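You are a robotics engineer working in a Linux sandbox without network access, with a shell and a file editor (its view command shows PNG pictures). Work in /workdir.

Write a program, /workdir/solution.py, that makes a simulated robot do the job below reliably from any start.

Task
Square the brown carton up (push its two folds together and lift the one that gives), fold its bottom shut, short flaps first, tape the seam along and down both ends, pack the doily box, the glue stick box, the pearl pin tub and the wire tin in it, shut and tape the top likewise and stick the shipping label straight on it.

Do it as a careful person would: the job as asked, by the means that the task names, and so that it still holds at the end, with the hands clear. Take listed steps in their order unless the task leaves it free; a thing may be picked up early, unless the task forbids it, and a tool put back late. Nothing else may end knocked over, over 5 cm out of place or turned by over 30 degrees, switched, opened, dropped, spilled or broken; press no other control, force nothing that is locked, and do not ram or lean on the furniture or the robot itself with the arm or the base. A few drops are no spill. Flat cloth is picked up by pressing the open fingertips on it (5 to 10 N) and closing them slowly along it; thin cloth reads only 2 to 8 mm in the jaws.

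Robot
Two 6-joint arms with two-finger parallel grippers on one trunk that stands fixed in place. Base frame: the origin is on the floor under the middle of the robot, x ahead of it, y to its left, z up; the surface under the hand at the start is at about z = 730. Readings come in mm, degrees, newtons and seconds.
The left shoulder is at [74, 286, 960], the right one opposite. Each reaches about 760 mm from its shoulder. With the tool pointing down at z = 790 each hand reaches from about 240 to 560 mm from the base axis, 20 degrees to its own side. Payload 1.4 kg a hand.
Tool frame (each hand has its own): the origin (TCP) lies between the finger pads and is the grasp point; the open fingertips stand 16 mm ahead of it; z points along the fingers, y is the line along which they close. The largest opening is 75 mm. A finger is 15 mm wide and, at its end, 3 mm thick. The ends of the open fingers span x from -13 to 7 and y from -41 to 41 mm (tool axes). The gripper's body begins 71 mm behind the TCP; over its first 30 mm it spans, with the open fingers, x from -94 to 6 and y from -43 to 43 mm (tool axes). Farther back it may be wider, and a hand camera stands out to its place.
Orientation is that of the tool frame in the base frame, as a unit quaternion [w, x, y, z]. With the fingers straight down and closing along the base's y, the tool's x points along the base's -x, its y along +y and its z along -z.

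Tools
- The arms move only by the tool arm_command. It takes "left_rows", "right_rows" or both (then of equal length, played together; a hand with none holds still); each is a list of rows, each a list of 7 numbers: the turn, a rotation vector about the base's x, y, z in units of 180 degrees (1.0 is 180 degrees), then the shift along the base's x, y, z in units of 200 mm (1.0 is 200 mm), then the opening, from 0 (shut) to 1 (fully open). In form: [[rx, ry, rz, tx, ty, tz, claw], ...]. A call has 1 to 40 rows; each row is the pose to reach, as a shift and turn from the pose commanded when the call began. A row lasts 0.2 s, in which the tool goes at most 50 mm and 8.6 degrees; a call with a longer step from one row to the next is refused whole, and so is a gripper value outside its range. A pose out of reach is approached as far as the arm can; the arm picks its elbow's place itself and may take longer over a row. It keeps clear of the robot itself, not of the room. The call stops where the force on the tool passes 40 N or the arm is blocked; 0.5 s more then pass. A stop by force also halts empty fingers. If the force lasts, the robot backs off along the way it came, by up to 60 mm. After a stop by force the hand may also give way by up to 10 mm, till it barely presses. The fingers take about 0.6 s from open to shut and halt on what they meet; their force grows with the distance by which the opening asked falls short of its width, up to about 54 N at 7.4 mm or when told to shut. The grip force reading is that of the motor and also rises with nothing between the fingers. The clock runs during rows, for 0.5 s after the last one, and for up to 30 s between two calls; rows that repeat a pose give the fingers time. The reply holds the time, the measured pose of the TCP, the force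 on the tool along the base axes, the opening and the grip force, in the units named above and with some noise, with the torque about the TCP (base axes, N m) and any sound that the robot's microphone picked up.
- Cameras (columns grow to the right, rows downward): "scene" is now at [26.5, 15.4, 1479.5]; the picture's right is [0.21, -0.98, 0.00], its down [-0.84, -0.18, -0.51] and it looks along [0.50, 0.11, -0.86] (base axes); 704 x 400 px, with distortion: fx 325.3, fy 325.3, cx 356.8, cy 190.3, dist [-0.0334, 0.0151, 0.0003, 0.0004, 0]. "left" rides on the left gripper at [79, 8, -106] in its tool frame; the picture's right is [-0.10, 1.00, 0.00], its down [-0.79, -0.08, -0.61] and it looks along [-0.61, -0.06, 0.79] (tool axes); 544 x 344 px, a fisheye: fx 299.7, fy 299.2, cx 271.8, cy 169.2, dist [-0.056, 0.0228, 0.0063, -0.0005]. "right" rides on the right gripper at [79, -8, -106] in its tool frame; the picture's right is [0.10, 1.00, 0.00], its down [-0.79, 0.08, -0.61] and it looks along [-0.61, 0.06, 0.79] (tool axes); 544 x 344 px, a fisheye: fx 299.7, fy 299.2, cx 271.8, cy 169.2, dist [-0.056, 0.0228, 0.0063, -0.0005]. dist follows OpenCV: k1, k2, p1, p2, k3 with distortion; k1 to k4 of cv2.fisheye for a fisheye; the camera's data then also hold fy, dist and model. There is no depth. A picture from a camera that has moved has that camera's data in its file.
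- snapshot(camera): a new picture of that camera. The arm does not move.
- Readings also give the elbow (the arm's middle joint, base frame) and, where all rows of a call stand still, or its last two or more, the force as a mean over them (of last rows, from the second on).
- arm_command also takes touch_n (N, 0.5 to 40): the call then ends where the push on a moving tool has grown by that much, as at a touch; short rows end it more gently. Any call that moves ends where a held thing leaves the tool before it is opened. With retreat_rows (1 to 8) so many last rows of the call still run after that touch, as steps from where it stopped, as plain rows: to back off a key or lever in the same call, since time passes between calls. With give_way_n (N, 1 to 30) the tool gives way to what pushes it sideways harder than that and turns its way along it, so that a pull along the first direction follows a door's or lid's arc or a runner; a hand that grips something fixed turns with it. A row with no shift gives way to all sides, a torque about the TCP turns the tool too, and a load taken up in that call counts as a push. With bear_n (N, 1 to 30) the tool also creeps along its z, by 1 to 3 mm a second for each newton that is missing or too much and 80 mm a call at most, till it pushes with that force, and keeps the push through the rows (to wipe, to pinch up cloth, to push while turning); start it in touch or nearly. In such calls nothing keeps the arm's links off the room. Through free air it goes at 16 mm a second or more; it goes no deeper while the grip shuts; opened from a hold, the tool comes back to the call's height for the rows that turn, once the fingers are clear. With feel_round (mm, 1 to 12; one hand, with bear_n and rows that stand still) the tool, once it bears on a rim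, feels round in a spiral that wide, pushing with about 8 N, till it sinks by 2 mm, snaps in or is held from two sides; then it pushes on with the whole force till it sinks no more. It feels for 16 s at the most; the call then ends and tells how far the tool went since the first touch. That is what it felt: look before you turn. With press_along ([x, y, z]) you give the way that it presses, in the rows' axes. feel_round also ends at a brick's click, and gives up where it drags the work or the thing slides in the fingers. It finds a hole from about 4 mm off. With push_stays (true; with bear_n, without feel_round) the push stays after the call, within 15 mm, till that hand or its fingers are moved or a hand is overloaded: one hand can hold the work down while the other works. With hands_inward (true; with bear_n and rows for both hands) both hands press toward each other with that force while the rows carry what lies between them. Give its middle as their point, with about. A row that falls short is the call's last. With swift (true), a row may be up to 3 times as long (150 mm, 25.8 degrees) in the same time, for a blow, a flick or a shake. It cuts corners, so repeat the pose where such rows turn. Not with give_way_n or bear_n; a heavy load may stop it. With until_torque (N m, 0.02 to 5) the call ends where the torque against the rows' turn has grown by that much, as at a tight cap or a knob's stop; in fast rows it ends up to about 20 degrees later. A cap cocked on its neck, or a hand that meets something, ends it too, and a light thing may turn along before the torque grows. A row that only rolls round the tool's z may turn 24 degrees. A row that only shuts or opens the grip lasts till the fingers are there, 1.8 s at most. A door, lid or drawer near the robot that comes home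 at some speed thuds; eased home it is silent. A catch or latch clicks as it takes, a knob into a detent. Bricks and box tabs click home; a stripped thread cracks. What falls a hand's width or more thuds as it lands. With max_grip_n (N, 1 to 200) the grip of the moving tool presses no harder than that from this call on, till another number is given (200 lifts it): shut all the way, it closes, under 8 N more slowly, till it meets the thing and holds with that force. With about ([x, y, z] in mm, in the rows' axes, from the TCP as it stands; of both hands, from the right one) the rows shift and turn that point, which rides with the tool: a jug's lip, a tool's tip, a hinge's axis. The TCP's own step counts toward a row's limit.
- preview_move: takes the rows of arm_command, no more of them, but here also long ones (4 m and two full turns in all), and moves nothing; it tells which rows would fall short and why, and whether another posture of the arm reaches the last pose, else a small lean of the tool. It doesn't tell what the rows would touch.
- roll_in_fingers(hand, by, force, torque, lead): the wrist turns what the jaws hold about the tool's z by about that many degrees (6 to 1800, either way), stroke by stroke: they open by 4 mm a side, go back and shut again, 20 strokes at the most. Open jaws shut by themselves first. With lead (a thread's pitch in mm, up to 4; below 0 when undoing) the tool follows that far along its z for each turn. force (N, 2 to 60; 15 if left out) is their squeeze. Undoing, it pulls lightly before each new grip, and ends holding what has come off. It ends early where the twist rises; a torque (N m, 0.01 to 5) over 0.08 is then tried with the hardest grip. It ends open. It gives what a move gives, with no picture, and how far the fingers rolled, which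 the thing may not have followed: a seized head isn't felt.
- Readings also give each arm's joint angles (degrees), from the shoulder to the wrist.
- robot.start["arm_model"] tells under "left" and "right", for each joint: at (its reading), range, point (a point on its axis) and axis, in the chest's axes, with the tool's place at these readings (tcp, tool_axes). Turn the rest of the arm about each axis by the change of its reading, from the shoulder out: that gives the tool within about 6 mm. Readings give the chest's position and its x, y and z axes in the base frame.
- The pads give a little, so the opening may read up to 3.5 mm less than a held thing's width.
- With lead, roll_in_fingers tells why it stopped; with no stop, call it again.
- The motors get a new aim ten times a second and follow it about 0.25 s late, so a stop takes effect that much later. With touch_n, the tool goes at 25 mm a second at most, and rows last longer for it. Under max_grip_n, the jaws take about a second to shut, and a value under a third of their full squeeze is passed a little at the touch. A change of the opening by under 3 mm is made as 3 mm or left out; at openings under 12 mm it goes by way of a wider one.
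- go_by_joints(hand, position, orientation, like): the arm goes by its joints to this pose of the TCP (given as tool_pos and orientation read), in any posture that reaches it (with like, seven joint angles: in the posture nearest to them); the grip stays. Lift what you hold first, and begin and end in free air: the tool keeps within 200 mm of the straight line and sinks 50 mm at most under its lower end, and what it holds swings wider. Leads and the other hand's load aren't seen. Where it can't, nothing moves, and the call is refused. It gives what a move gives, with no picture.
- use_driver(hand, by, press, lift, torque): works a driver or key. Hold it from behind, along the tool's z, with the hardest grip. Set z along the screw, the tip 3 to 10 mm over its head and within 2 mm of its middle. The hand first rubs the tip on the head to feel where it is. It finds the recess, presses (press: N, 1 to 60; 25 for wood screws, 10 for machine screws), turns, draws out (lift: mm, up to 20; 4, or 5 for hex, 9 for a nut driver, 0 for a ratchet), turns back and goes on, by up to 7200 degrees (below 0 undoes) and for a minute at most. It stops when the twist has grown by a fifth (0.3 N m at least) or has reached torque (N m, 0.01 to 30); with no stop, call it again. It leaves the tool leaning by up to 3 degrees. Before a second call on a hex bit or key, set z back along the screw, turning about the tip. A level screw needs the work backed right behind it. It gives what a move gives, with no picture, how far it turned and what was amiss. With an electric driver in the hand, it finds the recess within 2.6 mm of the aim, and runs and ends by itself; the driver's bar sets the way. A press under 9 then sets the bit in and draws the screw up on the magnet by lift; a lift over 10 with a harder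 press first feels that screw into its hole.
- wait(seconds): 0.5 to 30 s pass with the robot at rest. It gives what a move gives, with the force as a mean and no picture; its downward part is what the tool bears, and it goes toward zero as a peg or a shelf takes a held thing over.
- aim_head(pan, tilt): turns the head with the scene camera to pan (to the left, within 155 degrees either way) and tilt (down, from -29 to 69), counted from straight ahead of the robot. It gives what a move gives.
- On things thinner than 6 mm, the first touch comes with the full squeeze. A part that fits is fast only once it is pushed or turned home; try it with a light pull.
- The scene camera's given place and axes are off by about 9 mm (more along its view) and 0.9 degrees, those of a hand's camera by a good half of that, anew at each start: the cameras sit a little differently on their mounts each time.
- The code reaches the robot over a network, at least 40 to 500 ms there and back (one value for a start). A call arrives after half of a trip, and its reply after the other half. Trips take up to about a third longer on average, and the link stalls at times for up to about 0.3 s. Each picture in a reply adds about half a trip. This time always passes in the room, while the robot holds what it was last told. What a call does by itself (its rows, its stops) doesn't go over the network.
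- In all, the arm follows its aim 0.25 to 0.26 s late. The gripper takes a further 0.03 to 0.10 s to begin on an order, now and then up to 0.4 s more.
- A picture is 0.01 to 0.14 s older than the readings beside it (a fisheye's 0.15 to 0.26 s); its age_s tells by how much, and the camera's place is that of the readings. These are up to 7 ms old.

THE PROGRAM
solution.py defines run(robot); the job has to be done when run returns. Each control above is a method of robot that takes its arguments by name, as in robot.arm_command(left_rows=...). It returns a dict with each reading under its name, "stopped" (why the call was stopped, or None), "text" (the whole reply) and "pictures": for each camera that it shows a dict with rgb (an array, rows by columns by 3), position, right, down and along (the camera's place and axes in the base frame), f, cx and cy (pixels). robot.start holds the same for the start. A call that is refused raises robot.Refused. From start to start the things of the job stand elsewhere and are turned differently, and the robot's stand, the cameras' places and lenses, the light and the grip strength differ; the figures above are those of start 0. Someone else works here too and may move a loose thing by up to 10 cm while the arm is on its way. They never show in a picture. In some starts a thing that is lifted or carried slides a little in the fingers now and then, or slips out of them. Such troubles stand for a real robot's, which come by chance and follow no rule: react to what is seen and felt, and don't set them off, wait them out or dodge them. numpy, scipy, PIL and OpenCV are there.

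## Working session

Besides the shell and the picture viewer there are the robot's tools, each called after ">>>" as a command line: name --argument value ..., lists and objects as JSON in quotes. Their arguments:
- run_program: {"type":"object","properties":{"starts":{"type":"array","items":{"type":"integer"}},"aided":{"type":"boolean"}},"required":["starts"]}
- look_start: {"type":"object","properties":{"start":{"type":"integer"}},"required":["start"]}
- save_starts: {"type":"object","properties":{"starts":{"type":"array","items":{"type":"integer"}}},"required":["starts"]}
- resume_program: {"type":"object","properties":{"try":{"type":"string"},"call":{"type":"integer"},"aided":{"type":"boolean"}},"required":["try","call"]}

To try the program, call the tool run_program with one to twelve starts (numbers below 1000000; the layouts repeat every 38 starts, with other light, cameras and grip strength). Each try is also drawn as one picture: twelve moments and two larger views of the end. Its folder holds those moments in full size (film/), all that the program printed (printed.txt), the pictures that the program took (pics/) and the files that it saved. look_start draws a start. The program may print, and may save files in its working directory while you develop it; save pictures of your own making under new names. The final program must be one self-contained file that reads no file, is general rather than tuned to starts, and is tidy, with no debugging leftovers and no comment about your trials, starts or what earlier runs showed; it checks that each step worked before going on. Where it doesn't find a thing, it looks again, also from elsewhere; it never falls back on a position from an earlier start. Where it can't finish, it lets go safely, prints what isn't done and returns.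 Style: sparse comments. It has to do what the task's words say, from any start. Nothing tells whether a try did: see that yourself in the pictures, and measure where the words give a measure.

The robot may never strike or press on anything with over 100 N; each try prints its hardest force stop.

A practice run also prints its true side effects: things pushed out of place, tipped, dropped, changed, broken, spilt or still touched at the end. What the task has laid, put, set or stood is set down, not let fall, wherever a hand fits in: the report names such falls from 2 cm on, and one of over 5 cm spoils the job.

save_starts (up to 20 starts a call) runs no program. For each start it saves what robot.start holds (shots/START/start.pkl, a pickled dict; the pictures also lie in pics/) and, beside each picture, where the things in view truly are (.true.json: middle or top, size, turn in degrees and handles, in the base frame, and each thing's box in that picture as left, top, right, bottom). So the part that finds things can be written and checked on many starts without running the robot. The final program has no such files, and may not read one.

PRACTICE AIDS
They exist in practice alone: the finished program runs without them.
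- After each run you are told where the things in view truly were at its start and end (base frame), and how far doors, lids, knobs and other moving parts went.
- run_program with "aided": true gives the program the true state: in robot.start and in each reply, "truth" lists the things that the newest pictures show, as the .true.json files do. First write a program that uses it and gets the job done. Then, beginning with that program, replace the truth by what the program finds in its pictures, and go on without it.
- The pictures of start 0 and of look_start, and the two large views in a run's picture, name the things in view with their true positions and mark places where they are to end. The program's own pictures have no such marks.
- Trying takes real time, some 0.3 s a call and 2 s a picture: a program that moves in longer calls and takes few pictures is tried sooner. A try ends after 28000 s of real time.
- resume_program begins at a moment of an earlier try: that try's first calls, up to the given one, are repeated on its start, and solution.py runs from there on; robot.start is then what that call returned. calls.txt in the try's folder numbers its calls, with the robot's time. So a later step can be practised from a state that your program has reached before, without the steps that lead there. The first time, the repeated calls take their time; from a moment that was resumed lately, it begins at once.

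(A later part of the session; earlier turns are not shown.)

```bash
cd /workdir/dev; cat pack.py main.py
```

```text
from tape import *

HAND_FOR = {DOILIES: 'left', GLUE: 'left', TUB: 'right', TIN: 'right'}
# In the carton: the middle along and across, the height of the bed, and the hand's pitch and roll.
BED = {GLUE: (-22, 37, FLOOR, -3, 18), DOILIES: (-30, -20, FLOOR, -3, -8),
       TIN: (-62, -16, FLOOR + 32, -4, -3), TUB: (-4, -16, FLOOR + 32, -2, -3)}
OFF_CENTRE = {GLUE: 17, DOILIES: 25, TUB: 0, TIN: 0}
GRIP_HEIGHT = {GLUE: 23, DOILIES: 30, TUB: 29, TIN: 24}
UPRIGHT, ANY_PITCH = (-3, 2, 7), (-25, -15, -3, *range(5, 51, 5), 53, 56, 58)


def wide(name):
    return min(75, SIZE[name][1] + 22)


class Packer(Hands):
    held = None  # the item in a hand: its name, and its middle and axes in the tool's frame

    def grasps(self, name, c, yaw, pitches, blocks):
        """The hand's poses for taking an item at this place among these prisms, the best first."""
        kin = self.rig.kin[HAND_FOR[name]]
        ahead = bearing(c - kin.base)
        found = []
        for way, pitch in product(ahead + np.arange(-90, 91, 15) if name in ROUND else (yaw, yaw + 180), pitches):
            R = down(way, pitch)
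            for short in (2, 7, 12, 16) if pitch > 15 else (-OFF_CENTRE[name],):
                p = c - heading(way) * short + Z * max(GRIP_HEIGHT[name], pitch - 31)
                margin = kin.margin(p, R)
                if margin > 5 and kin.margin(p + Z * 45, R) > 2:
                    room = min(clearance(p + Z * up, R, wide(name), blocks) for up in (0, 45))
                    if room > 3:
                        found.append((min(margin, 18) + 2 * min(room, 14) - abs(pitch + 3) / 2 - abs(wrap(way - ahead)) / 30
                                      - 2.5 * max(0, short - 2), p, R))
                    break
        return [g[1:] for g in sorted(found, key=lambda g: -g[0])]

    def take(self, name, p, R):
        rig, h = self.rig, HAND_FOR[name]
        c, yaw = self.eyes.places[name]
        high = Z * max(170, self.eyes.blocks(POSTER)[:, 6].max() + 20)
        rig.follow({h: [(*rig.eased(h, p + high, R), 75), rig.eased(h, p + Z * 90, R, 6), (p + Z * 45, R)]}, step=40, spin=8)
        seen, turned = self.eyes.confirm(h, name, np.interp(-R[2, 2], (0.6, 0.9), (0.3, 0.75)))
        T = turn(Z, 0 if name in ROUND else turned - yaw)
        p, R = seen + T @ (p - c), T @ R
        aim = p + rig.lag(h) * [1, 1, 0]
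        if not rig.follow({h: [(aim + Z * 35, R, wide(name)), (aim, R)]}, step=5, touch_n=12):
            rig.settle(h, p, step=4, touch_n=12)
        if rig.pose(h)[0][2] > p[2] + 7:
            raise Upset(f'the hand met something over the {name}')
        rig.grip(h, 0, 7)
        rig.grip(h, 0, 18)
        if not -8 < rig.opening(h) - SIZE[name][1] < 4:
            raise Upset(f"the {name} isn't in the fingers")
        p, R = rig.pose(h)
        self.eyes.places[name] = seen, bearing(R[:, 1]) - 90
        self.held = name, R.T @ (seen + Z * SIZE[name][2] / 2 - p) * [1, 0, 1], R.T @ turn(Z, self.eyes.places[name][1])
        rig.move(h, p + Z * 25, R, step=12, carrying=True)

    def holding(self, c, yaw):
        """The hand's pose with the held item standing at this place."""
        name, middle, frame_in_hand = self.held
        R = turn(Z, yaw) @ frame_in_hand.T
        return c + Z * SIZE[name][2] / 2 - R @ middle, R

    def headroom(self, goal):
        """The least height at which the held item gets to a pose of the hand, or None."""
        name, middle, frame_in_hand = self.held
        h = HAND_FOR[name]
        blocks = self.eyes.blocks(name)
        base = block(0, 0, *SIZE[name][:2], *[-SIZE[name][2] / 2] * 2) @ frame_in_hand.T + middle
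        start = self.rig.aim[h][0] - Z * 25, self.rig.aim[h][1]
        for up in (25, 50, 75, 95):
            way = [(p + Z * up, R) for p, R in (blend(start, goal, t) for t in np.linspace(0, 1, 9))]
            if all(self.rig.kin[h].margin(p, R) > 1 and clearance(p, R, SIZE[name][1], blocks) > 3
                   and gaps(p + base @ R.T, blocks).min() > 6 for p, R in way):
                return up
        return None

    def spot(self, room, later):
        """A place (c, yaw, height on the way) for the held item, where it can best be taken from among the later prisms."""
        name = self.held[0]
        kin, blocks = self.rig.kin[HAND_FOR[name]], self.eyes.blocks(name)
        here, spots = self.eyes.places[name][0], []
        for c in GRID[::4, ::4][room[::4, ::4] > SIZE[name][1] / 2 + 10]:
            reach = np.linalg.norm((c - kin.base)[:2])
            for aside in (0, -30, 30, -60, 60) if 230 < reach < 660 else ():
                yaw = bearing(c - kin.base) + aside
                free = room[cells(footprint(prisms(name, c, yaw), 30))].min()
                if free > 8:
                    spots.append((np.linalg.norm(c - here) / 5 + 2 * max(0, reach - 500) + 2 * max(0, 290 - c[0])
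                                  + 2 * max(0, 32 - free) + abs(aside) / 4, c, yaw))
        usable = []
        for _, c, yaw in sorted(spots, key=lambda s: s[0])[:800]:
            p, R = self.holding(c, yaw)
            if kin.margin(p, R) > 6 and clearance(p, R, wide(name), blocks) > 5 and (up := self.headroom((p, R))):
                usable.append((c, yaw, up))
                if self.grasps(name, c, yaw, UPRIGHT, later):
                    return usable[-1]
                if len(usable) > 40:
                    break
        return usable[0] if usable else None

    def set_down(self, c, yaw, up):
        rig, name = self.rig, self.held[0]
        h = HAND_FOR[name]
        p, R = self.holding(c, yaw)
        rig.follow({h: [(rig.aim[h][0] + Z * (up - 25), rig.aim[h][1]), (p + Z * up, R), (p + Z * 15, R)]}, step=25, carrying=True)
        rig.move(h, p - Z * 3, step=4, touch_n=6)
        rig.grip(h, wide(name))
        self.held = None
        self.eyes.places[name] = c, yaw
        rig.rise(h, 120)

    def relocate(self, name, avoid, later):
        """Moves an item to bare table outside the prisms to avoid; returns whether it could."""
        eyes = self.eyes
        eyes.survey([name])
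        c, yaw = eyes.places[name]
        own = gaps(GRID, prisms(name, c, yaw)) < 32
        room = room_in((eyes.bare | own & eyes.extent) & (gaps(GRID, np.vstack([avoid, eyes.blocks(name)])) > 10))
        ways = self.grasps(name, c, yaw, ANY_PITCH, eyes.blocks(name))
        if not ways:
            return False
        self.take(name, *ways[0])
        spot = self.spot(room, later)
        self.set_down(*spot or (*eyes.places[name], 25))
        self.home(HAND_FOR[name])
        return spot is not None

    def stow(self, c, yaw, check):
        """Lowers the held item into the open carton."""
        rig = self.rig
        name, middle, frame_in_hand = self.held
        h = HAND_FOR[name]
        u, v = axes(yaw)
        along, across, bed, pitch, roll = BED[name]
        R = turn(u, roll) @ down(yaw, pitch)
        low = np.abs((R @ frame_in_hand)[2]) @ vec(*SIZE[name]) / 2
        p = c + u * along + v * across + Z * (bed + low) - R @ middle

        def over(height):
            aside = v * across * np.interp(height, (0, 20, 130), (0, -0.1, -0.9))
            lean = turn(u, roll * np.interp(height, (35, 130), (1, 0)))
            return rig.eased(h, p + Z * height + aside, lean @ down(yaw, pitch * np.interp(height, (45, 100), (1, 0))), 6)

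        top = 190 - bed
        rig.follow({h: [rig.eased(h, rig.aim[h][0] * [1, 1, 0] + Z * (p[2] + top + 10), rig.aim[h][1]), over(top)]}, carrying=True)
        check()
        rig.follow({h: [over(height) for height in (150, 130, 100, 70, 45)]}, step=14, carrying=True)
        p = p + rig.lag(h) * [0.7, 0.7, 0]
        rig.follow({h: [over(height) for height in (25, 12, -4)]}, step=5, touch_n=8)
        if rig.pose(h)[0][2] > p[2] + 14:
            rig.follow({h: [over(height) for height in (45, 70, 100, 130, top)]}, step=20, carrying=True)
            raise Upset(f'the {name} caught on something in the carton')
        rig.grip(h, SIZE[name][1] + 8)
        self.held = None
        rig.follow({h: [over(height) for height in (20, 45, 70, 100, 130, top)]}, step=20)

    def packed(self, name, c, yaw):
        """Whether the hand's camera shows the item in the carton."""
        rig, h = self.rig, HAND_FOR[name]
        rig.move(h, *rig.eased(h, c + Z * 215 - heading(yaw) * 40, down(yaw), 6), 75, step=40)
        view = self.eyes.view(h)
        inside = c + block(0, 0, LENGTH, WIDTH, FLOOR, SHORT_HEIGHT) @ turn(Z, yaw).T
        colour, pts = PARTS[name][0]
        return view.inside(colour, inside)[0] > 0.15 * view.inside(colour, c + pts)[2]


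class Labeller(Hands):
    def pinch(self, centre, way, pitch):
        """The left hand's pose, jaws above each other, on the near end of a label that points this way."""
        u, v = axes(way)
        R = down(way + 40, pitch) @ turn(Z, 90)
        return centre - u * 44 - v * 15 - R[:, 2] * 13, R

    def take_label(self):
        """Returns the hand's pitch, and its pose in the label's frame."""
        rig, eyes = self.rig, self.eyes
        c, yaw = eyes.places[LABEL]
        pitch = max(range(64, 50, -3), key=lambda pitch: min(rig.kin['left'].margin(*self.pinch(c + Z * 75, yaw + 90, pitch)), 8))
        p, R = self.pinch(c + Z * 75, yaw + 90, pitch)
        ahead = heading(yaw + 130)
        rig.follow({'left': [(*rig.eased('left', p - ahead * 70 + Z * 90, R), 50), (p - ahead * 50 + Z * 20, R)]}, step=40, spin=8)
        c, yaw = eyes.confirm('left', LABEL, 0.4)
        p, R = self.pinch(c + Z * 75, yaw + 90, pitch)
        rig.move('left', p - ahead * 25 + Z * 5, R, 26, step=8)
        rig.move('left', p + rig.lag('left'), step=5, touch_n=10)
        rig.grip('left', 0)
        u, T = heading(yaw + 90), turn(Z, yaw + 90)
        p, R = rig.pose('left')
        hold = T.T @ (p - c - Z * 75) * [1, 1, 0] + Z * 13 * math.cos(math.radians(pitch)), T.T @ R
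        rig.follow({'left': [(p + Z * up - u * back, R) for up, back in ((8, 20), (28, 60), (110, 70))]}, step=8)
        return hold

    def lay_label(self, c, yaw, hold):
        """Lays the held label on the carton's top, far end first, and pins it with the right hand."""
        rig = self.rig
        u, v = axes(yaw)
        T = turn(Z, yaw)
        middle = c - v * 22 + Z * (LOW + BOARD / 2)
        p, R = middle + T @ hold[0] + Z * 7 - u * 10 - v * 4, T @ hold[1]
        upright_hand = down(yaw + 90, 12, 12)

        def finger(along, across, up, force=0):
            tip = middle + u * along + v * across + Z * up
            return *self.press('right', tip - upright_hand[:, 2] * 16, upright_hand, -Z * force, tip), 0

        rig.follow({'left': [rig.eased('left', p + Z * 125 + u * 20, R, 6), (p + Z * 80 + u * 20, R)]}, step=25)
        rig.follow({'left': [(p + Z * up + u * ahead, R) for up, ahead in ((60, 14), (40, 8), (20, 2), (2, 0))]}, step=8)
        rig.follow({'right': [finger(60, -20, 110), finger(28, 0, 25)]}, step=40)
        rig.move('right', *finger(28, 0, 4, 5), step=6)
        self.bear('right', 8)
        back = -heading(yaw + 40)
        rig.follow({'left': [(p + Z * 5, R, 12)] * 2})
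        rig.follow({'left': [(p + back * away + Z * up, R) for away, up in ((15, 6), (40, 8), (70, 50))]}, step=6)

        def holder(up, force=0):
            R, tip = down(yaw, 32, -40), middle - u * 80 + v * 75 + Z * up
            return *self.press('left', tip - R[:, 2] * 16, R, -Z * force, tip), 0

        rig.follow({'left': [(p + back * 60 + v * 90 + Z * 90, R), holder(70), holder(15)]})
        rig.move('left', *holder(6, 12), step=6)
        self.bear('left', 12)
        level = np.dot(rig.pose('right')[0] + upright_hand[:, 2] * 16 - middle, Z)
        path = []
        for across in (0, -15, 15, -30, 30):
            for along in (52, -52):
                path += [finger(0, across, level + 8), finger(0, across, level, 5), finger(along, across, level, 5),
                         finger(along, across, level + 8)]
        rig.follow({'right': [finger(28, 0, level + 8), *path, finger(0, 0, 50)]}, step=14)
        rig.follow({'left': [holder(40)]})

    def label_seen(self, c, yaw):
        """The label on the carton's top: its turn against the carton and the share of it that is seen."""
        view = self.eyes.look()

        def model(x):
            return [('paper', c + (block(0, 0, 114, 76, 0, 0) @ turn(Z, x[2]).T + vec(*x[:2], LOW + 3)) @ turn(Z, yaw).T)]

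        x = view.match(model, [(0, -22, 0)], (8, 8, 5))
        right, _, area = view.cover(model(x))
        return x[2], right / area
from pack import *


class Job(Folder, Taper, Packer, Labeller):
    def __init__(self, rig):
        super().__init__(rig, Eyes(rig))
        self.carton = None  # its place and skew when last seen
        self.gun_home = self.gun_park = None

    def attempt(self, step, *args, times=4):
        """Runs a step again, from a fresh look, as often as it is upset."""
        for _ in range(times):
            try:
                return step(*args)
            except Upset as upset:
                reason = str(upset)
                self.withdraw()
        raise Stuck(reason)

    def withdraw(self):
        """Puts down what is held, frees the fingers and brings both hands home."""
        rig = self.rig
        for _ in range(3):
            try:
                if self.held and rig.opening(HAND_FOR[self.held[0]]) > 20:
                    h, (c, way) = HAND_FOR[self.held[0]], self.eyes.places[self.held[0]]
                    p, R = self.holding(c, way)
                    rig.follow({h: [rig.eased(h, p + Z * max(25, rig.aim[h][0][2] - p[2]), R), (p + Z * 25, R)]})
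                    self.set_down(c, way, 25)
                self.held = None
                if self.hold and rig.opening('right') > 10:
                    rig.rise('right', 80)
                    self.park_gun()
                self.hold, rig.kin['right'].load = None, (0.0, 0 * Z)
                rig.follow({h: [(*rig.pose(h), min(75, rig.opening(h) + 12))] * 2 for h in HANDS}, max_grip_n=200)
                rig.follow({h: [(rig.aim[h][0] + Z * 30 - rig.aim[h][1][:, 2] * 25, rig.aim[h][1])] if rig.aim[h][0][2] < 990
                            else [rig.aim[h]] for h in HANDS}, step=12)
                return self.home()
            except Upset:
                continue

    def fitted(self, shape, view, loose=()):
        """A shape of the carton fitted to the picture, near its last place or else wherever there is card."""
        eyes = self.eyes
        found = eyes.carton(shape, [self.carton], loose, view)
        if found[4] < 0.6:
            c, yaw, skew = self.carton
            middle = corners(shape(*self.carton, *[loose][:len(loose) > 0])).mean(0)
            blobs = [at for at, _ in view.blobs('card', middle[2] - TABLE, 1500) if eyes.on_table(at)]
            for at in blobs:
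                guesses = [(c + (at - middle) * [1, 1, 0], yaw + more, skew) for more in (-30, 0, 30)]
                found = max(found, eyes.carton(shape, guesses, loose, view), key=lambda fit: fit[4])
        return found

    def see(self, shape, loose=()):
        """Looks whether the carton has this shape, and keeps its place if so."""
        found = self.fitted(shape, self.eyes.look(), loose)
        if found[4] < 0.45:
            return None
        self.carton = found[:3]
        return found

    def standing(self, level, flaps, goal=None):
        """Where the upright carton is; it is brought to the goal first if it stands far from that."""
        for _ in range(3):
            found = self.see(lambda c, yaw, skew, flaps: upright(c, yaw, skew, level, flaps), flaps)
            if not found:
                raise Stuck("the carton doesn't stand as it should")
            c, yaw, skew = self.carton
            self.eyes.places[CARTON] = c, yaw
            if goal is None or (apart((c, yaw), (goal, YAW)) < (vec(15, 6) if goal is FINISH else vec(26, 9))).all():
                return found
            self.slide(c, yaw, goal, level - 40, lambda: self.eyes.expect(lambda *at: upright(*at, level, flaps), c, yaw, skew))
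            self.carton = goal, YAW, skew
            self.home()
        raise Upset("the carton can't be brought to its place")

    def at_packing(self, name):
        """The prisms that will stand about when this item is packed."""
        gone = list(BED)[:list(BED).index(name) + 1]
        gun = prisms(GUN, *self.gun_park or self.gun_home)
        return np.vstack([self.eyes.blocks(*gone, GUN, FLAT, CARTON), gun, prisms(CARTON, PACKING, YAW)])

    def make_way(self, zone, gather=False):
        """Moves the items out of the zone; with gather, also those that couldn't be taken from straight above."""
        eyes = self.eyes
        eyes.survey(SIZE)
        for last in (False, True):
            for name in sorted(SIZE, key=lambda name: eyes.places[name][0][0]):
                inside = gaps(footprint(prisms(name, *eyes.places[name])), zone).min() < 10
                if inside or gather and not self.grasps(name, *eyes.places[name], UPRIGHT, self.at_packing(name)):
                    if not self.relocate(name, zone, self.at_packing(name)) and inside and last:
                        raise Stuck(f"the {name} can't be moved out of the way")

    def get_ready(self):
        eyes = self.eyes
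        self.home()
        eyes.survey([FLAT])
        eyes.calibrate()
        eyes.survey([FLAT, GUN, LABEL, POSTER, *SIZE])
        self.gun_home = eyes.places[GUN]
        self.carton = *eyes.places[FLAT], 2.0

    def squaring_place(self):
        """Near the usual one, with room for the hands beside what must stay where it is."""
        fixed = footprint(self.eyes.blocks(FLAT, *SIZE))
        spots = [(SQUARING[0] + vec(x, y, 0), SQUARING[1] + more) for x in (0, -12, 12) for y in range(0, 121, 10) for more in (0, -6, 6)]
        return max(spots, key=lambda at: 4 * min(gaps(fixed, squaring_zone(*at, 58)).min(), 14) - np.dot(apart(at, SQUARING), (0.3, 1)))

    def square(self):
        eyes = self.eyes
        for _ in range(5):
            if not self.see(lying):
                raise Stuck("the carton doesn't lie as it should")
            c, yaw, skew = self.carton
            eyes.places[FLAT] = c, yaw
            if skew > 55:
                return
            goal = self.squaring_place()
            way = [prisms(FLAT, c + (goal[0] - c) * t, yaw + (goal[1] - yaw) * t) for t in (0.25, 0.5, 0.75)]
            self.make_way(np.vstack([*way, squaring_zone(*goal, 35), turning_zone()]))
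            if (apart((c, yaw), goal) < vec(16, 6)).all():
                self.square_up(c, yaw)
                self.carton = c, yaw, 80.0
            else:
                self.slide_flat(c, yaw, *goal)
                self.carton = *goal, 2.0
            self.home()
        raise Stuck("the carton can't be squared up")

    def stand(self):
        self.eyes.places.pop(FLAT, None)
        if self.see(lying):
            c, yaw, skew = self.carton
            self.stand_up(c, yaw, TALL, BENCH, lambda: self.eyes.expect(lying, c, yaw, skew))
            self.home()
        self.carton = BENCH, YAW, 85.0
        self.standing(TALL, OPEN)

    def shut_flaps(self, level, goal):
        self.shut(*self.standing(level, OPEN, goal)[:3], level)
        self.home()
        self.carton = *self.carton[:2], 90.0
        self.standing(level, SPRUNG)

    def turn_gun(self):
        """The gun is used with the hand the other way round, which the wrist only reaches once it is turned."""
        self.eyes.survey([GUN])
        self.gun_park = self.parking()
        self.make_way(np.vstack([prisms(GUN, *self.gun_park), turning_zone()]), gather=True)
        self.take_gun(FRONT_GRIP)
        self.lay_gun(self.gun_park)
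        self.home()

    def park_gun(self):
        p, R = gun_grip(self.gun_park, self.hold)
        self.rig.move('right', *self.rig.eased('right', p + Z * 200, R, 6), carrying=True)
        self.lay_gun(self.gun_park)

    def tape_seam(self, level, goal):
        c, yaw, _, flaps, _ = self.standing(level, SPRUNG, goal)
        self.eyes.find(GUN)
        self.take_gun(BACK_GRIP)
        self.tape(c, yaw, level, flaps)
        self.home('left')
        self.park_gun()
        self.home()
        if min(self.taped(*self.standing(level, SHUT)[:2], level)) < 0.75:
            raise Upset("the tape doesn't run along the whole seam and down both ends")

    def turn_over(self):
        eyes = self.eyes

        def on_end(*at):
            return upright(*at, TALL, SHUT)

        for _ in range(10):
            view = eyes.look()
            (c, yaw, skew, _, agreement), shape = max(((self.fitted(shape, view), shape) for shape in (on_end, tipped)),
                                                      key=lambda fit: fit[0][4])
            if agreement < 0.45:
                raise Stuck("the carton doesn't stand as it should")
            self.carton = c, yaw, skew
            if shape is on_end and seam_share(view, c, yaw, TALL) < 0.5:
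                return
            check = partial(eyes.expect, shape, c, yaw, skew)
            due, height = (BENCH, 105) if shape is on_end else (HALFWAY, 73)
            if (apart((c, yaw), (due, YAW)) > vec(26, 9)).any():
                self.slide(c, yaw, due, height, check)
            elif shape is on_end:
                self.tip(c, yaw, check)
                due = HALFWAY
            else:
                self.stand_up(c, yaw, LOW, PACKING, check)
                due = PACKING
            self.carton = due, YAW, 90.0
            self.home()
        raise Stuck("the carton can't be turned over")

    def pack(self, name):
        eyes = self.eyes
        c, yaw, skew = self.standing(LOW, OPEN, PACKING)[:3]
        for _ in range(3):
            eyes.survey([name])
            if ways := self.grasps(name, *eyes.places[name], UPRIGHT, eyes.blocks(name)):
                break
            self.relocate(name, prisms(CARTON, c, yaw), eyes.blocks(name))
        else:
            raise Stuck(f"the {name} can't be taken from above")
        self.take(name, *ways[0])
        self.stow(c, yaw, lambda: eyes.expect(lambda *at: upright(*at, LOW, OPEN), c, yaw, skew))
        packed = self.packed(name, c, yaw)
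        self.home()
        if not packed:
            raise Upset(f"the {name} isn't in the carton")
        del eyes.places[name]

    def return_gun(self):
        self.eyes.find(GUN)
        self.take_gun(FRONT_GRIP)
        self.lay_gun(self.gun_home)
        self.home()
        if (apart(self.eyes.find(GUN), self.gun_home) > vec(25, 12)).any():
            raise Upset("the tape gun isn't back at its place")

    def label(self):
        c, yaw = self.standing(LOW, SHUT, FINISH)[:2]
        self.eyes.find(LABEL)
        self.lay_label(c, yaw, self.take_label())
        self.home()
        self.label_seen(*self.standing(LOW, SHUT)[:2])

    def steps(self):
        return [('finding the things', self.get_ready),
                ('squaring the carton up', self.square),
                ('standing the carton up', self.stand),
                ('folding the bottom shut', self.shut_flaps, TALL, BENCH),
                ('getting the tape gun ready', self.turn_gun),
                ('taping the bottom', self.tape_seam, TALL, BENCH),
                ('turning the carton over', self.turn_over),
                *((f'packing the {name}', self.pack, name) for name in BED),
                ('folding the top shut', self.shut_flaps, LOW, FINISH),
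                ('taping the top', self.tape_seam, LOW, FINISH),
                ('putting the tape gun back', self.return_gun),
                ('sticking the label on', self.label)]


def run(robot):
    job = Job(Rig(robot))
    steps = job.steps()
    for k, (_, *step) in enumerate(steps):
        try:
            job.attempt(*step)
        except (Stuck, robot.Refused) as reason:
            job.withdraw()
            print(f'Stopped: {reason}. Not done:', ', '.join(step[0] for step in steps[k:]))
            return
    print('The carton is packed, taped and labelled.')
```

```bash
cd /workdir/dev; cat dbg.py lg.sh see.py; ls ../runs | tail -8; ./lg.sh 097_0 385 432
```

```text
from main import *
import pickle, os, json, glob, sys, time, traceback, inspect
np.set_printoptions(precision=1, suppress=True, linewidth=200)
TRUTH_NAME={DOILIES:DOILIES,GLUE:GLUE,TUB:TUB,TIN:TIN,GUN:'teal tape gun',LABEL:LABEL,FLAT:'brown carton'}
class Halt(Exception): pass
LOG=[]
def log(*a,show=False):
    line=' '.join(str(x) for x in a); LOG.append(line)
    if show: print(line)
def where():
    f=[x for x in inspect.stack(0) if x.filename.endswith(('job.py','tape.py','pack.py','main.py','eyes.py'))]
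    return '<'.join(f'{x.function}:{x.lineno}' for x in f[:2])
class Spy:
    """Wraps the robot: logs each call, keeps truth."""
    def __init__(s, robot):
        s.r=robot; s.start=robot.start; s.Refused=robot.Refused; s.n=0; s.truth={}; s.fresh=set(); s.time=0; s.peak=0
        s._t(robot.start)
    def _t(s,r):
        if r.get('pictures'): s.fresh={t['name'] for t in r.get('truth',[]) or []}
        for t in r.get('truth',[]) or []: s.truth[t['name']]=t
    def __getattr__(s,name):
        f=getattr(s.r,name)
        def g(**k):
            r=f(**k); s.n+=1; s._t(r); s.time=r.get('time',s.time)
            if r.get('heard'): log(f'  #{s.n} HEARD',r['heard'],where(),show=not set(map(str,np.ravel(r['heard'])))<={'rip','snap'} and 'thud' in str(r['heard']))
            if name not in('snapshot','preview_move','aim_head'):
                hs=[h for h in HANDS if h+'_rows' in k or k.get('hand')==h]
                o={a:b for a,b in k.items() if not a.endswith('_rows') and a not in ('like','position','orientation','hand')}
                line=f'  #{s.n} {where()} {o if o else ""} '
                for h in hs or HANDS:
                    line+=f"{h[0].upper()} {np.array(r[h+'_tool_pos'])} F{np.array(r[h+'_ft_force'])} o{r[h+'_opening']} "
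                known=('left_','right_','chest','head','time','text','truth','pictures','stopped','heard')
                ex={a:b for a,b in r.items() if not a.startswith(known) and 'joints allow' not in a}
                bad=any('out of reach' in a or 'leant' in a for a in r) or bool(r['stopped'] and 'as much as was asked' not in r['stopped'])
                log(line, (r['stopped'] or '').replace('; the commanded pose now lies on the row\'s line, as far along as the tool got',' [line]').replace('the force on the tool changed by as much as was asked','touch'), ex or '',show=bad)
            return r
        return g
def load_cam(path):
    d=json.load(open(path+'.json')); d['rgb']=cv2.imread(path+'.png')[...,::-1]
    return Camera(d,os.path.basename(path).split('_')[1])
def rectify(cam,z,x0,x1,y0,y1,s=2.0,grid=50):
    xs=np.arange(x1,x0,-1/s); ys=np.arange(y1,y0,-1/s)
    P=np.stack([*np.meshgrid(xs,ys,indexing='ij'),np.full((len(xs),len(ys)),z)],-1)
    px=cam.project(P).astype(np.float32)
    im=cv2.remap(np.ascontiguousarray(cam.rgb[...,::-1]),px[...,0],px[...,1],cv2.INTER_CUBIC)
    if grid:
        ov=im.copy()
        for x in np.arange(math.ceil(x0/grid)*grid,x1,grid):
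            r=int((x1-x)*s); cv2.line(ov,(0,r),(im.shape[1],r),(255,255,255),1); cv2.putText(im,str(int(x)),(0,r-2),0,0.4,(0,0,255),1); cv2.putText(ov,str(int(x)),(0,r-2),0,0.4,(0,0,255),1)
        for y in np.arange(math.ceil(y0/grid)*grid,y1,grid):
            c=int((y1-y)*s); cv2.line(ov,(c,0),(c,im.shape[0]),(255,255,255),1); cv2.putText(im,str(int(y)),(c+1,10),0,0.4,(0,0,255),1); cv2.putText(ov,str(int(y)),(c+1,10),0,0.4,(0,0,255),1)
        im=cv2.addWeighted(im,0.6,ov,0.4,0)
    return im
def tile(ims,c):
    H=max(i.shape[0] for i in ims); W=max(i.shape[1] for i in ims); rows=(len(ims)+c-1)//c
    m=np.zeros((rows*H,c*W,3),np.uint8)
    for k,i in enumerate(ims): m[k//c*H:k//c*H+i.shape[0],k%c*W:k%c*W+i.shape[1]]=i
    return m
def carton_state(T):
    o=[]; c=T.get('brown carton')
    if c: o.append(f"c{[round(x) for x in c['centre']]} y{c['yaw']:.0f} t{c['tilt']}")
    for n,t in sorted(T.items()):
        if 'now' in t and abs(t['now'])>1.5 and 'back wall' not in n and 'right wall' not in n: o.append(''.join(w[0] for w in n.split()[2:])+f"={t['now']:.0f}")
    return ' '.join(o)
def true_carton(T):
    """place as the shapes count it"""
    t=T['brown carton']; skew=T.get('brown carton left wall',{}).get('now',2.0); c=vec(*t['centre'][:2],730); z=t['centre'][2]; yaw=t['yaw']
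    if z<745 and t['tilt'] is not None and 'brown carton left top flap' in T and 'brown carton right top flap' in T and skew<20:
        yaw=bearing(np.subtract(T['brown carton right top flap']['centre'],T['brown carton left top flap']['centre']))
    if z<745 or z>865: return c,yaw,skew
    if z<800: return c-heading(yaw+180-skew)*71.75,yaw,180-skew
    return c+heading(yaw+skew)*71.75,yaw,skew
def offline_kin(s=2):
    st=pickle.load(open(f'/workdir/shots/{s}/start.pkl','rb'))
    return {h:Kinematics(st['arm_model'][h],np.array(st['chest position'])) for h in HANDS}
def hand_points(jaws=75):
    g=jaws/2; P=[]
    for s in(-1,1):
        for x,z,t in((7,16,3),(-8,16,3),(-29,-5,10),(-50,-27,16),(-72,-36,19),(-94,-45,23),(-94,-60,23),(7,-60,23),(7,-48,23),(7,-16,13)):
            P+=[(x,s*g,z),(x,s*(g+t),z)]
        P+=[(x,s*43,z) for x in(-94,-44,6) for z in(-60,-82)]
        P+=[(95,s*20,-119),(79,s*20,-103),(79,s*20,-135),(40,0,-117)]
    P+=[(-44+30*math.cos(a),30*math.sin(a),z) for a in np.arange(0,6.2,.785) for z in(-120,-165,-210)]
    return np.array(P,float)
def plate_clear(p,R,jaws=75):
    P=p+hand_points(jaws)@R.T
    return np.maximum(P[:,0]-160,P[:,2]-862).min()
def arm_spheres(kin,p,R,jaws):
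    q,P=kin.solve(p,R)
    if q is None: return None
    _,_,ax,_=kin.forward(q); s,el,j4,w=P; d=unit(w-j4); n=ax[1]; a5=np.cross(d,n)
    L=lambda a,b,k: [a+(b-a)*t for t in np.linspace(0,1,k)]
    o=[(c,33.3) for c in L(w+a5*68+d*5.6,w+d*5.6,3)]+[(c,36) for c in L(j4,el,14)]+[(c,40) for c in L(el,s,10)]+[(el+unit(np.cross(j4-el,n))*25,85)]+[(j4+n*s*12+a5*3.6,43.3) for s in(-1,1)]
    o+=[(c,24) for c in L(w,p+R@vec(-44,0,-100),4)]+[(p+R@vec(a,s*40,-69),5) for a in np.linspace(-87,-3,4) for s in(-1,0,1)]
    o+=[(c,6) for s in(-1,1) for c in L(p+R@vec(0,s*(jaws/2+2),8),p+R@vec(-15,s*(jaws/2+12),-45),3)+[p+R@vec(-50,s*(jaws/2+12),-40),p+R@vec(-84,s*(jaws/2+12),-50)]]
    o+=[(p+R@vec(79,0,-119),16),(p+R@vec(40,0,-117),10),(p+R@vec(-88,0,-100),10)]
    return np.array([a for a,b in o]),np.array([b for a,b in o])
GUN_SPHERES=np.array([(x,-17,0,17) for x in range(-145,-20,20)]+[(36.5+36*math.cos(a),10+36*math.sin(a),z,17) for a in np.arange(0,6.2,.785) for z in(-12,12)]+[(140.5,-49.5,z,13) for z in(-16,16)]+[(105,-30,z,13) for z in(-16,16)])
def arm_gap(K,left,right,hold=None):
    A=arm_spheres(K['left'],*left);B=arm_spheres(K['right'],*right)
    if A is None or B is None: return -99
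    if hold is not None:
        B=np.vstack([B[0],right[0]+(GUN_SPHERES[:,:3]-hold[0])@hold[1]@right[1].T]),np.r_[B[1],GUN_SPHERES[:,3]]
    return (np.linalg.norm(A[0][:,None]-B[0],axis=2)-A[1][:,None]-B[1]).min()

VIEWS={}
def watch(spy):
    """Logs what the eyes find beside the truth."""
    def wrap_(cls,name,after):
        f=getattr(cls,name); f=getattr(f,'plain',f)
        def g(s,*a,**k):
            t=time.process_time()
            try: r=f(s,*a,**k)
            except (Upset,Stuck) as e:
                after(s,a,e,time.process_time()-t); raise
            after(s,a,r,time.process_time()-t); return r
        g.plain=f; setattr(cls,name,g)
    def err(name,at):
        t=spy.truth.get(TRUTH_NAME.get(name))
        if not t: return ''
        c,yaw=(true_carton(spy.truth)[:2] if name==FLAT else (vec(*t['centre']),t['yaw']))
        return f"err {(at[0]-c)[:2]} {0 if name in ROUND else wrap(at[1]-yaw,180):.1f}"+('' if t['name'] in spy.fresh else ' (old)')+(f" TILT {t['tilt']}" if name!=FLAT and (t['tilt'] or 0)>8 and name!=GUN else '')
    TRACE[:]=[lambda *a: log('  ~',*a)]
    play=getattr(Rig.play,'plain',Rig.play)
    def checked(s,tracks,*a,**k):
        at={h:(*s.aim[h],s.jaws[h]) for h in HANDS}; m=99; gap=pl=999; n=len(next(iter(tracks.values())))
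        for i in sorted({*range(0,n,2),n-1}):
            for h,t in tracks.items(): at[h]=t[i]; m=min(m,s.kin[h].margin(*t[i][:2])); pl=min(pl,plate_clear(*t[i]))
            if np.linalg.norm(at['left'][0]-at['right'][0])<450: gap=min(gap,arm_gap(s.kin,at['left'],at['right'],spy.job.hold))
        if m<3 or gap<8 or pl<8: log(f'  ? #{spy.n+1} {where()} margin {m:.0f} gap {gap:.0f} plate {pl:.0f}')
        return play(s,tracks,*a,**k)
    checked.plain=play; Rig.play=checked
    def snap(s,a,cam,dt): VIEWS[spy.n]=dict(name=cam.name,p=cam.p,R=cam.R,truth={k:v for k,v in spy.truth.items() if k in spy.fresh},where=where(),hands={h:(*s.pose(h),s.opening(h)) for h in HANDS})
    wrap_(Rig,'snap',snap)
    wrap_(View,'locate',lambda s,a,r,dt: log(f'@{spy.n} locate {a[0]} worth {r[0]:.2f} {r[1]}',err(a[0],place(r[1])),f'{dt:.1f}s'))
    wrap_(Eyes,'confirm',lambda s,a,r,dt: log(f'@{spy.n} confirm {a[1]}',r if isinstance(r,Exception) else '',err(a[1],s.places[a[1]])))
    def carton_(s,a,r,dt):
        o=''
        if 'brown carton' in spy.truth:
            c,yaw,sk=true_carton(spy.truth); o=f'err {(r[0]-c)[:2]} {wrap(r[1]-yaw,180):.1f} {r[2]-sk:.1f} | '+carton_state(spy.truth)
        log(f'@{spy.n} carton {r[0][:2]} {r[1]:.1f} skew {r[2]:.1f} {r[3]} agree {r[4]:.2f}',o,f'{dt:.1f}s')
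    wrap_(Eyes,'carton',carton_)
    wrap_(Eyes,'expect',lambda s,a,r,dt: log(f'@{spy.n} expect',r if isinstance(r,Exception) else r-vec(*a[1][:2],a[2]),carton_state(spy.truth)))
    wrap_(Eyes,'solve',lambda s,a,r,dt: log(f'@{spy.n} solve',r if isinstance(r,Exception) else f'{r[1]:.2f} {r[0]}',f'{dt:.1f}s'))
    for cls,name in ((Taper,'taped'),(Packer,'packed'),(Labeller,'label_seen'),(Taper,'parking'),(Packer,'spot'),(Job,'squaring_place')):
        if hasattr(cls,name): wrap_(cls,name,lambda s,a,r,dt,name=name: log(f'@{spy.n} {name}',np.round(r,2).tolist() if name in('taped','label_seen') and not isinstance(r,Exception) else r,f'{dt:.1f}s',show=name in('taped','label_seen')))
    for cls in (Upset,Stuck):
        def init(s,*a,cls=cls): Exception.__init__(s,*a); log(f'!! #{spy.n} {cls.__name__}',*[str(x)[:110] for x in a],where(),show=True)
        cls.__init__=init
def state_line(spy):
    T=spy.truth; o=carton_state(T)
    if 'brown carton' in T:
        c,yaw,_=true_carton(T); u,v=axes(yaw)
        for n in (*SIZE,LABEL):
            t=T.get(n)
            if t and np.linalg.norm(t['centre'][:2]-c[:2])<110: d=t['centre']-c; o+=f" | {n.split()[0]} {d@u:.0f},{d@v:.0f},{d[2]:.0f} y{wrap(t['yaw']-yaw,180):.0f} t{t['tilt']}"
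    return o
def save(job,spy,name):
    rig=job.rig; keep=rig.robot,rig.state; rig.robot=None; rig.state={k:v for k,v in rig.state.items() if k!='pictures'}
    pickle.dump(dict(job=job,n=spy.n,truth=spy.truth),open(f'ck_{name}.pkl','wb')); rig.robot,rig.state=keep
def begin(robot,ck=None):
    spy=Spy(robot); watch(spy)
    if not ck: spy.job=Job(Rig(spy)); return spy,spy.job
    run,name=ck.split('/')
    d=pickle.load(open(run_dir(run)+f'/ck_{name}.pkl','rb'))
    job=spy.job=d['job']; job.rig.robot=spy; job.rig.heard=''
    if 'left_tool_pos' in robot.start: job.rig.state=robot.start
    spy.n=d['n']; spy.truth={**d['truth'],**spy.truth}
    return spy,job
def finish():
    open('log.txt','w').write('\n'.join(LOG)+'\n'); pickle.dump(VIEWS,open('views.pkl','wb')); LOG.clear(); VIEWS.clear()
def debug_run(robot,ck=None,last=99,brief=False):
    spy,job=begin(robot,ck); first=int(ck.split('/')[1]) if ck else 0
    try:
        for k,(name,*step) in enumerate(job.steps()):
            if k<first: continue
            save(job,spy,k)
            log(f'== {k} {name} call {spy.n} t{spy.time:.0f} |',state_line(spy),show=not brief)
            if k>last: break
            job.attempt(*step)
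        else: log('== done call',spy.n,f't{spy.time:.0f}',state_line(spy),show=True)
    except Stuck: log('STUCK in',k,name,state_line(spy),show=True)
    except Exception: log(traceback.format_exc()[-1500:],show=True)
    finally: finish()
def run_dir(run): return sorted(glob.glob(f'/workdir/runs/{run}_*' if '_' not in run else f'/workdir/runs/{run.replace("_","_start")}'))[-1]
def old_cam(run,n):
    d=run_dir(run); V=pickle.load(open(d+'/views.pkl','rb')); rec=V[n]
    files=sorted((f for f in glob.glob(f"{d}/pics/*.png") if not os.path.basename(f).startswith('000')),key=lambda f:int(os.path.basename(f).split('_')[0]))
    cam=load_cam(files[len(files)-len(V)+list(V).index(n)][:-4]); cam.p,cam.R=rec['p'],rec['R']; assert cam.name==rec['name']
    return cam,rec
def old_job(run,k=None):
    d=run_dir(run)
    return pickle.load(open(sorted(glob.glob(d+'/ck_*.pkl'),key=os.path.getmtime)[-1] if k is None else f'{d}/ck_{k}.pkl','rb'))['job']
def old_view(run,n):
    """The View of call n of a run, with its calibrated pose and record."""
    cam,rec=old_cam(run,n); tints=old_job(run).eyes.tints
    return View(cam,tints[cam.name] if cam.name in tints else table_tint([cam])),rec

class DryRobot:
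    """Follows each command perfectly."""
    Refused=Halt
class DryRig(Rig):
    def __init__(s,start=2,verbose=1):
        s.kin=offline_kin(start); s.aim=dict(HOME); s.jaws={h:75. for h in HANDS}; s.verbose=verbose; s.worst=[99,999,999]; s.state={}; s.robot=None; s.heard=''; s.job=None
    def pose(s,h): return s.aim[h]
    def force(s,h): return Z*0
    def opening(s,h): return s.jaws[h]
    def wait(s,t): pass
    def play(s,tracks,**o):
        m={h:99 for h in tracks}; gap=999; pl=999
        for i in range(len(next(iter(tracks.values())))):
            for h,t in tracks.items():
                s.aim[h],s.jaws[h]=t[i][:2],t[i][2]; m[h]=min(m[h],s.kin[h].margin(*t[i][:2])); pl=min(pl,plate_clear(*t[i]))
            gap=min(gap,arm_gap(s.kin,*[(*s.aim[h],s.jaws[h]) for h in HANDS],s.job.hold))
        s.worst=[min(s.worst[0],*m.values()),min(s.worst[1],gap),min(s.worst[2],pl)]
        if s.verbose and (s.verbose>1 or min(m.values())<8 or gap<25 or pl<15):
            print('  ',where(),{h[0]:round(v) for h,v in m.items()},'gap',round(gap),'plate',round(pl))
class DryEyes(Eyes):
    def expect(s,*a,**k): pass
    def confirm(s,h,name,trust=0): return s.places[name]
def dry(start=2,verbose=1,press=False):
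    rig=DryRig(start,verbose); job=Job(rig); job.eyes=DryEyes(rig); rig.job=job; job.bear=lambda h,f: 0.0
    if not press: job.press=lambda h,p,R,*a: (p,R)
    return job
#!/bin/bash
# lg.sh RUN_START from to [pattern] : log lines between call numbers
d=$(ls -d /workdir/runs/${1/_/_start}); awk -v a=$2 -v b=$3 '{ if (match($0,/[#@][0-9]+/)) n=substr($0,RSTART+1,RLENGTH-1)+0; if (n>=a && n<=b) print }' $d/log.txt | grep -E "${4:-.}" | cut -c1-${W:-200}
"""see.py cols scale RUN:n[:x0,y0,x1,y1] ... ; n = call number, or fK for film picture K"""
from dbg import *
ims=[]; c=int(sys.argv[1]); s=float(sys.argv[2])
for spec in sys.argv[3:]:
    run,ns,*box=spec.split(':')
    for n in ns.split(','):
        im=cv2.imread(sorted(glob.glob(run_dir(run)+'/film/*.png'))[int(n[1:])]) if n[0]=='f' else old_cam(run,int(n))[0].rgb[...,::-1]
        if im.shape[1]==544: im=im[::-1,::-1]
        elif box: x0,y0,x1,y1=map(int,box[0].split(',')); im=im[y0:y1,x0:x1]
        k=s if im.shape[1]!=544 else min(s,1.0)
        im=cv2.resize(np.ascontiguousarray(im),None,fx=k,fy=k,interpolation=cv2.INTER_CUBIC)
        cv2.putText(im,f'{run}:{n}',(3,14),0,0.5,(0,0,255),1); ims.append(im)
m=tile(ims,c); cv2.imwrite('/workdir/tmp/a.png',m); print(m.shape)
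096_start0
096_start1
096_start4
096_start5
097_start0
097_start1
097_start4
097_start5
@385 confirm tape gun  err [3.2 2.8] -0.0
  #386 take_gun:62<tape_seam:163 {'touch_n': 15} R [ 435.  -531.1  765.7] F[-1.2  0.8  0.4] o54.6   
  #387 take_gun:66<tape_seam:163 {'max_grip_n': 200} R [ 434.7 -531.5  764.5] F[ 2.9 -1.   0.4] o21.9   
  #388 take_gun:74<tape_seam:163  R [ 433.4 -530.3  841.8] F[-0.6 -0.8 -5.4] o21.9   
  #389 tape:120<tape_seam:164  R [ 432.2 -529.5  911.6] F[-1.7  3.1 -4.7] o21.9   
  #390 tape:121<tape_seam:164  L [380.7 -15.8 975.7] F[-1.9  1.3 -0.2] o56.1   
@391 expect [3.8 0.8 1.6] c[477, -10, 777] y-48 t90 bbf=90 btf=53 fbf=90 ftf=50 lbf=90 ltf=89 lw=87 rbf=90 rtf=90
  #392 tape:123<tape_seam:164  L [377.7 -12.  906.7] F[-0.2 -0.1  0.9] o56.1   
  #393 tape:124<tape_seam:164  L [370.1  -9.7 842.4] F[-2.3  1.7 13.4] o55.5   
  #394 bear:58<tape:125 {'seconds': 0.5} L [370.1  -9.8 842.4] F[-0.9  0.9 12.8] o55.5 R [ 432.4 -529.9  912.3] F[ 0.3  0.3 -3.9] o21.9   
  #395 bear:62<tape:125  L [370.2 -10.1 841.7] F[-3.8  3.9 21.7] o55.5   
  #396 bear:58<tape:125 {'seconds': 0.5} L [370.2  -9.9 841.8] F[-2.6  4.2 19.6] o55.5 R [ 432.4 -530.   912.4] F[-1.1  0.4 -5.1] o21.9   
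  #397 tape:126<tape_seam:164  R [ 571.1 -222.7  965.1] F[ 3.7 -1.5 -4. ] o21.9   
  #398 HEARD rip draw:117<tape:127
  #398 draw:117<tape:127  L [372.5 -10.7 843.3] F[-6.   6.2 17. ] o55.5 R [ 545.6 -194.6  966.8] F[ 5.7 -6.2 -4. ] o21.9   
  #399 HEARD rip draw:117<tape:128
  #399 draw:117<tape:128  L [371.3  -8.9 842. ] F[-2.7  2.7 19.3] o55.5 R [ 493.  -136.8 1035.4] F[ 2.8  1.7 -3.7] o21.9   
  #400 HEARD rip, rip draw:117<tape:129
  #400 draw:117<tape:129  L [371.3  -8.9 841.9] F[-2.5  2.1 19. ] o55.5 R [ 438.3  -79.6 1018.6] F[ 2.3 -0.1  1.2] o21.9   
  #401 tape:131<tape_seam:164  L [435.5  23.9 880.1] F[-0.7 -0.1 -0.9] o0.0   
  #402 tape:132<tape_seam:164  L [435.2  29.7 833.7] F[ 2.7  2.3 20.8] o0.0   
  #403 bear:58<tape:133 {'seconds': 0.5} L [435.1  29.7 833.7] F[ 2.5  2.3 19.5] o0.0 R [ 438.   -79.3 1018.7] F[-0.1 -0.1  1.4] o21.9   
  #404 bear:62<tape:133  L [435.2  29.6 834. ] F[ 0.3  2.3 18.2] o0.0   
  #405 bear:58<tape:133 {'seconds': 0.5} L [435.2  29.6 834. ] F[ 0.   1.8 18.1] o0.0 R [ 438.   -79.3 1018.7] F[ 0.1 -1.3  1.2] o21.9   
  #406 HEARD rip, rip, rip draw:117<tape:134
  #406 draw:117<tape:134  L [435.2  29.6 834. ] F[ 0.6  2.  18. ] o0.0 R [ 323.9   48.  1006.8] F[-0.3 -2.3 -0.2] o21.9   
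  #407 draw:117<tape:135  L [435.1  29.6 834. ] F[ 0.4  1.8 17. ] o0.0 R [263.1 125.3 954.7] F[-0.7  0.  -3.1] o21.9   
  #408 HEARD rip draw:117<tape:136
  #408 draw:117<tape:136  L [433.   30.7 833.4] F[ 5.6 -0.4 19.1] o0.0 R [273.6 102.6 955.9] F[-0.1 -0.1 -3.1] o21.9   
  #409 HEARD snap draw:117<tape:137
  #409 draw:117<tape:137  L [432.8  30.7 833.3] F[ 5.2 -0.3 18.6] o0.0 R [275.9  94.6 933.6] F[0.9 0.3 1.9] o21.9   
  #410 draw:117<tape:140  L [433.9  30.5 833.7] F[ 2.5 -1.3 18.2] o0.0 R [287.6  81.9 947.6] F[-0.2  1.4  1.6] o21.9   
  #411 draw:117<tape:140  L [433.9  30.5 833.7] F[ 2.3 -0.5 18. ] o0.0 R [298.9  68.3 960.5] F[-0.2  2.   3.6] o21.9   
  #412 draw:117<tape:140  L [433.9  30.5 833.7] F[ 2.   0.1 18.6] o0.0 R [314.2  53.1 972.9] F[0.6 0.2 3.3] o21.9   
  #413 draw:117<tape:140  L [433.9  30.5 833.6] F[ 1.9 -1.  17.5] o0.0 R [327.7  38.8 983.1] F[0.2 1.9 6.8] o21.9   
  #414 HEARD rip draw:117<tape:141
  #414 draw:117<tape:141  L [435.2  29.4 834.1] F[ 2.2  2.1 19.3] o0.0 R [309.3  76.8 994.9] F[-0.4 -3.1  9.5] o21.9   
  #415 tape:142<tape_seam:164  L [ 282.   406.8 1007.2] F[-0.2 -0.2 -1.4] o0.0   
  #416 HEARD snap tape:143<tape_seam:164
  #416 tape:143<tape_seam:164  R [ 581.1 -236.3 1086.9] F[-3.8  1.  -5.3] o21.9   
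  #417 park_gun:157<tape_seam:166  R [ 437.3 -526.1  971.5] F[-3.8  2.7 -5.2] o21.9   
  #418 lay_gun:79<park_gun:158  R [ 436.1 -524.8  844.4] F[-2.2  2.  -3.2] o21.9   
  #419 lay_gun:80<park_gun:158  R [ 437.3 -525.8  797. ] F[-0.2 -0.4 -2.5] o21.9   
  #420 lay_gun:82<park_gun:158 {'touch_n': 15} R [ 439.  -526.7  773.7] F[-2.4  2.2 -2.6] o21.9   
  #421 let_go:90<lay_gun:83  R [ 432.6 -530.6  772.1] F[ 0.1  1.1 -4.4] o21.9   
  #422 let_go:91<lay_gun:83 {'max_grip_n': 200} R [ 434.8 -527.1  778. ] F[ 0.5 -1.  -0.9] o54.9   
  #423 let_go:92<lay_gun:83  R [ 435.5 -526.7  866.6] F[-1.5  2.3  0. ] o54.9   
  #424 home:74<tape_seam:167  R [ 267.5 -435.3  999.3] F[ 1.9 -1.2  1.5] o54.9   
@425 carton [431.1 -56.5] -46.5 skew 92.2 [90. 90. 90. 90.] agree 0.74 err [4.1 4. ] 1.5 -0.5 | c[478, -10, 777] y-48 t90 bbf=90 btf=90 fbf=90 ftf=90 lbf=90 ltf=90 lw=87 rbf=90 rtf=90 0.1s
  #427 taped:150<tape_seam:168  L [301.3  68.8 862. ] F[0.6 1.  0.8] o75.0   
  #428 view:36<taped:151 {'seconds': 0.5} L [301.2  68.9 861.9] F[-1.  -0.5 -0.2] o75.0 R [ 267.3 -435.3  999.3] F[ 0.1 -0.7 -0.2] o54.9   
  #430 home:74<taped:152  L [ 279.5  408.6 1007.3] F[-1.2 -0.6 -1. ] o75.0   
  #431 taped:150<tape_seam:168  R [ 514.7 -210.4  862.3] F[-4.3 -0.4 -0.4] o74.7   
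  #432 view:36<taped:151 {'seconds': 0.5} L [ 279.5  408.8 1007.4] F[ 0.3 -0.1 -1.1] o75.0 R [ 515.  -210.3  862.3] F[-2.2 -0.1  0.2] o74.7   
```

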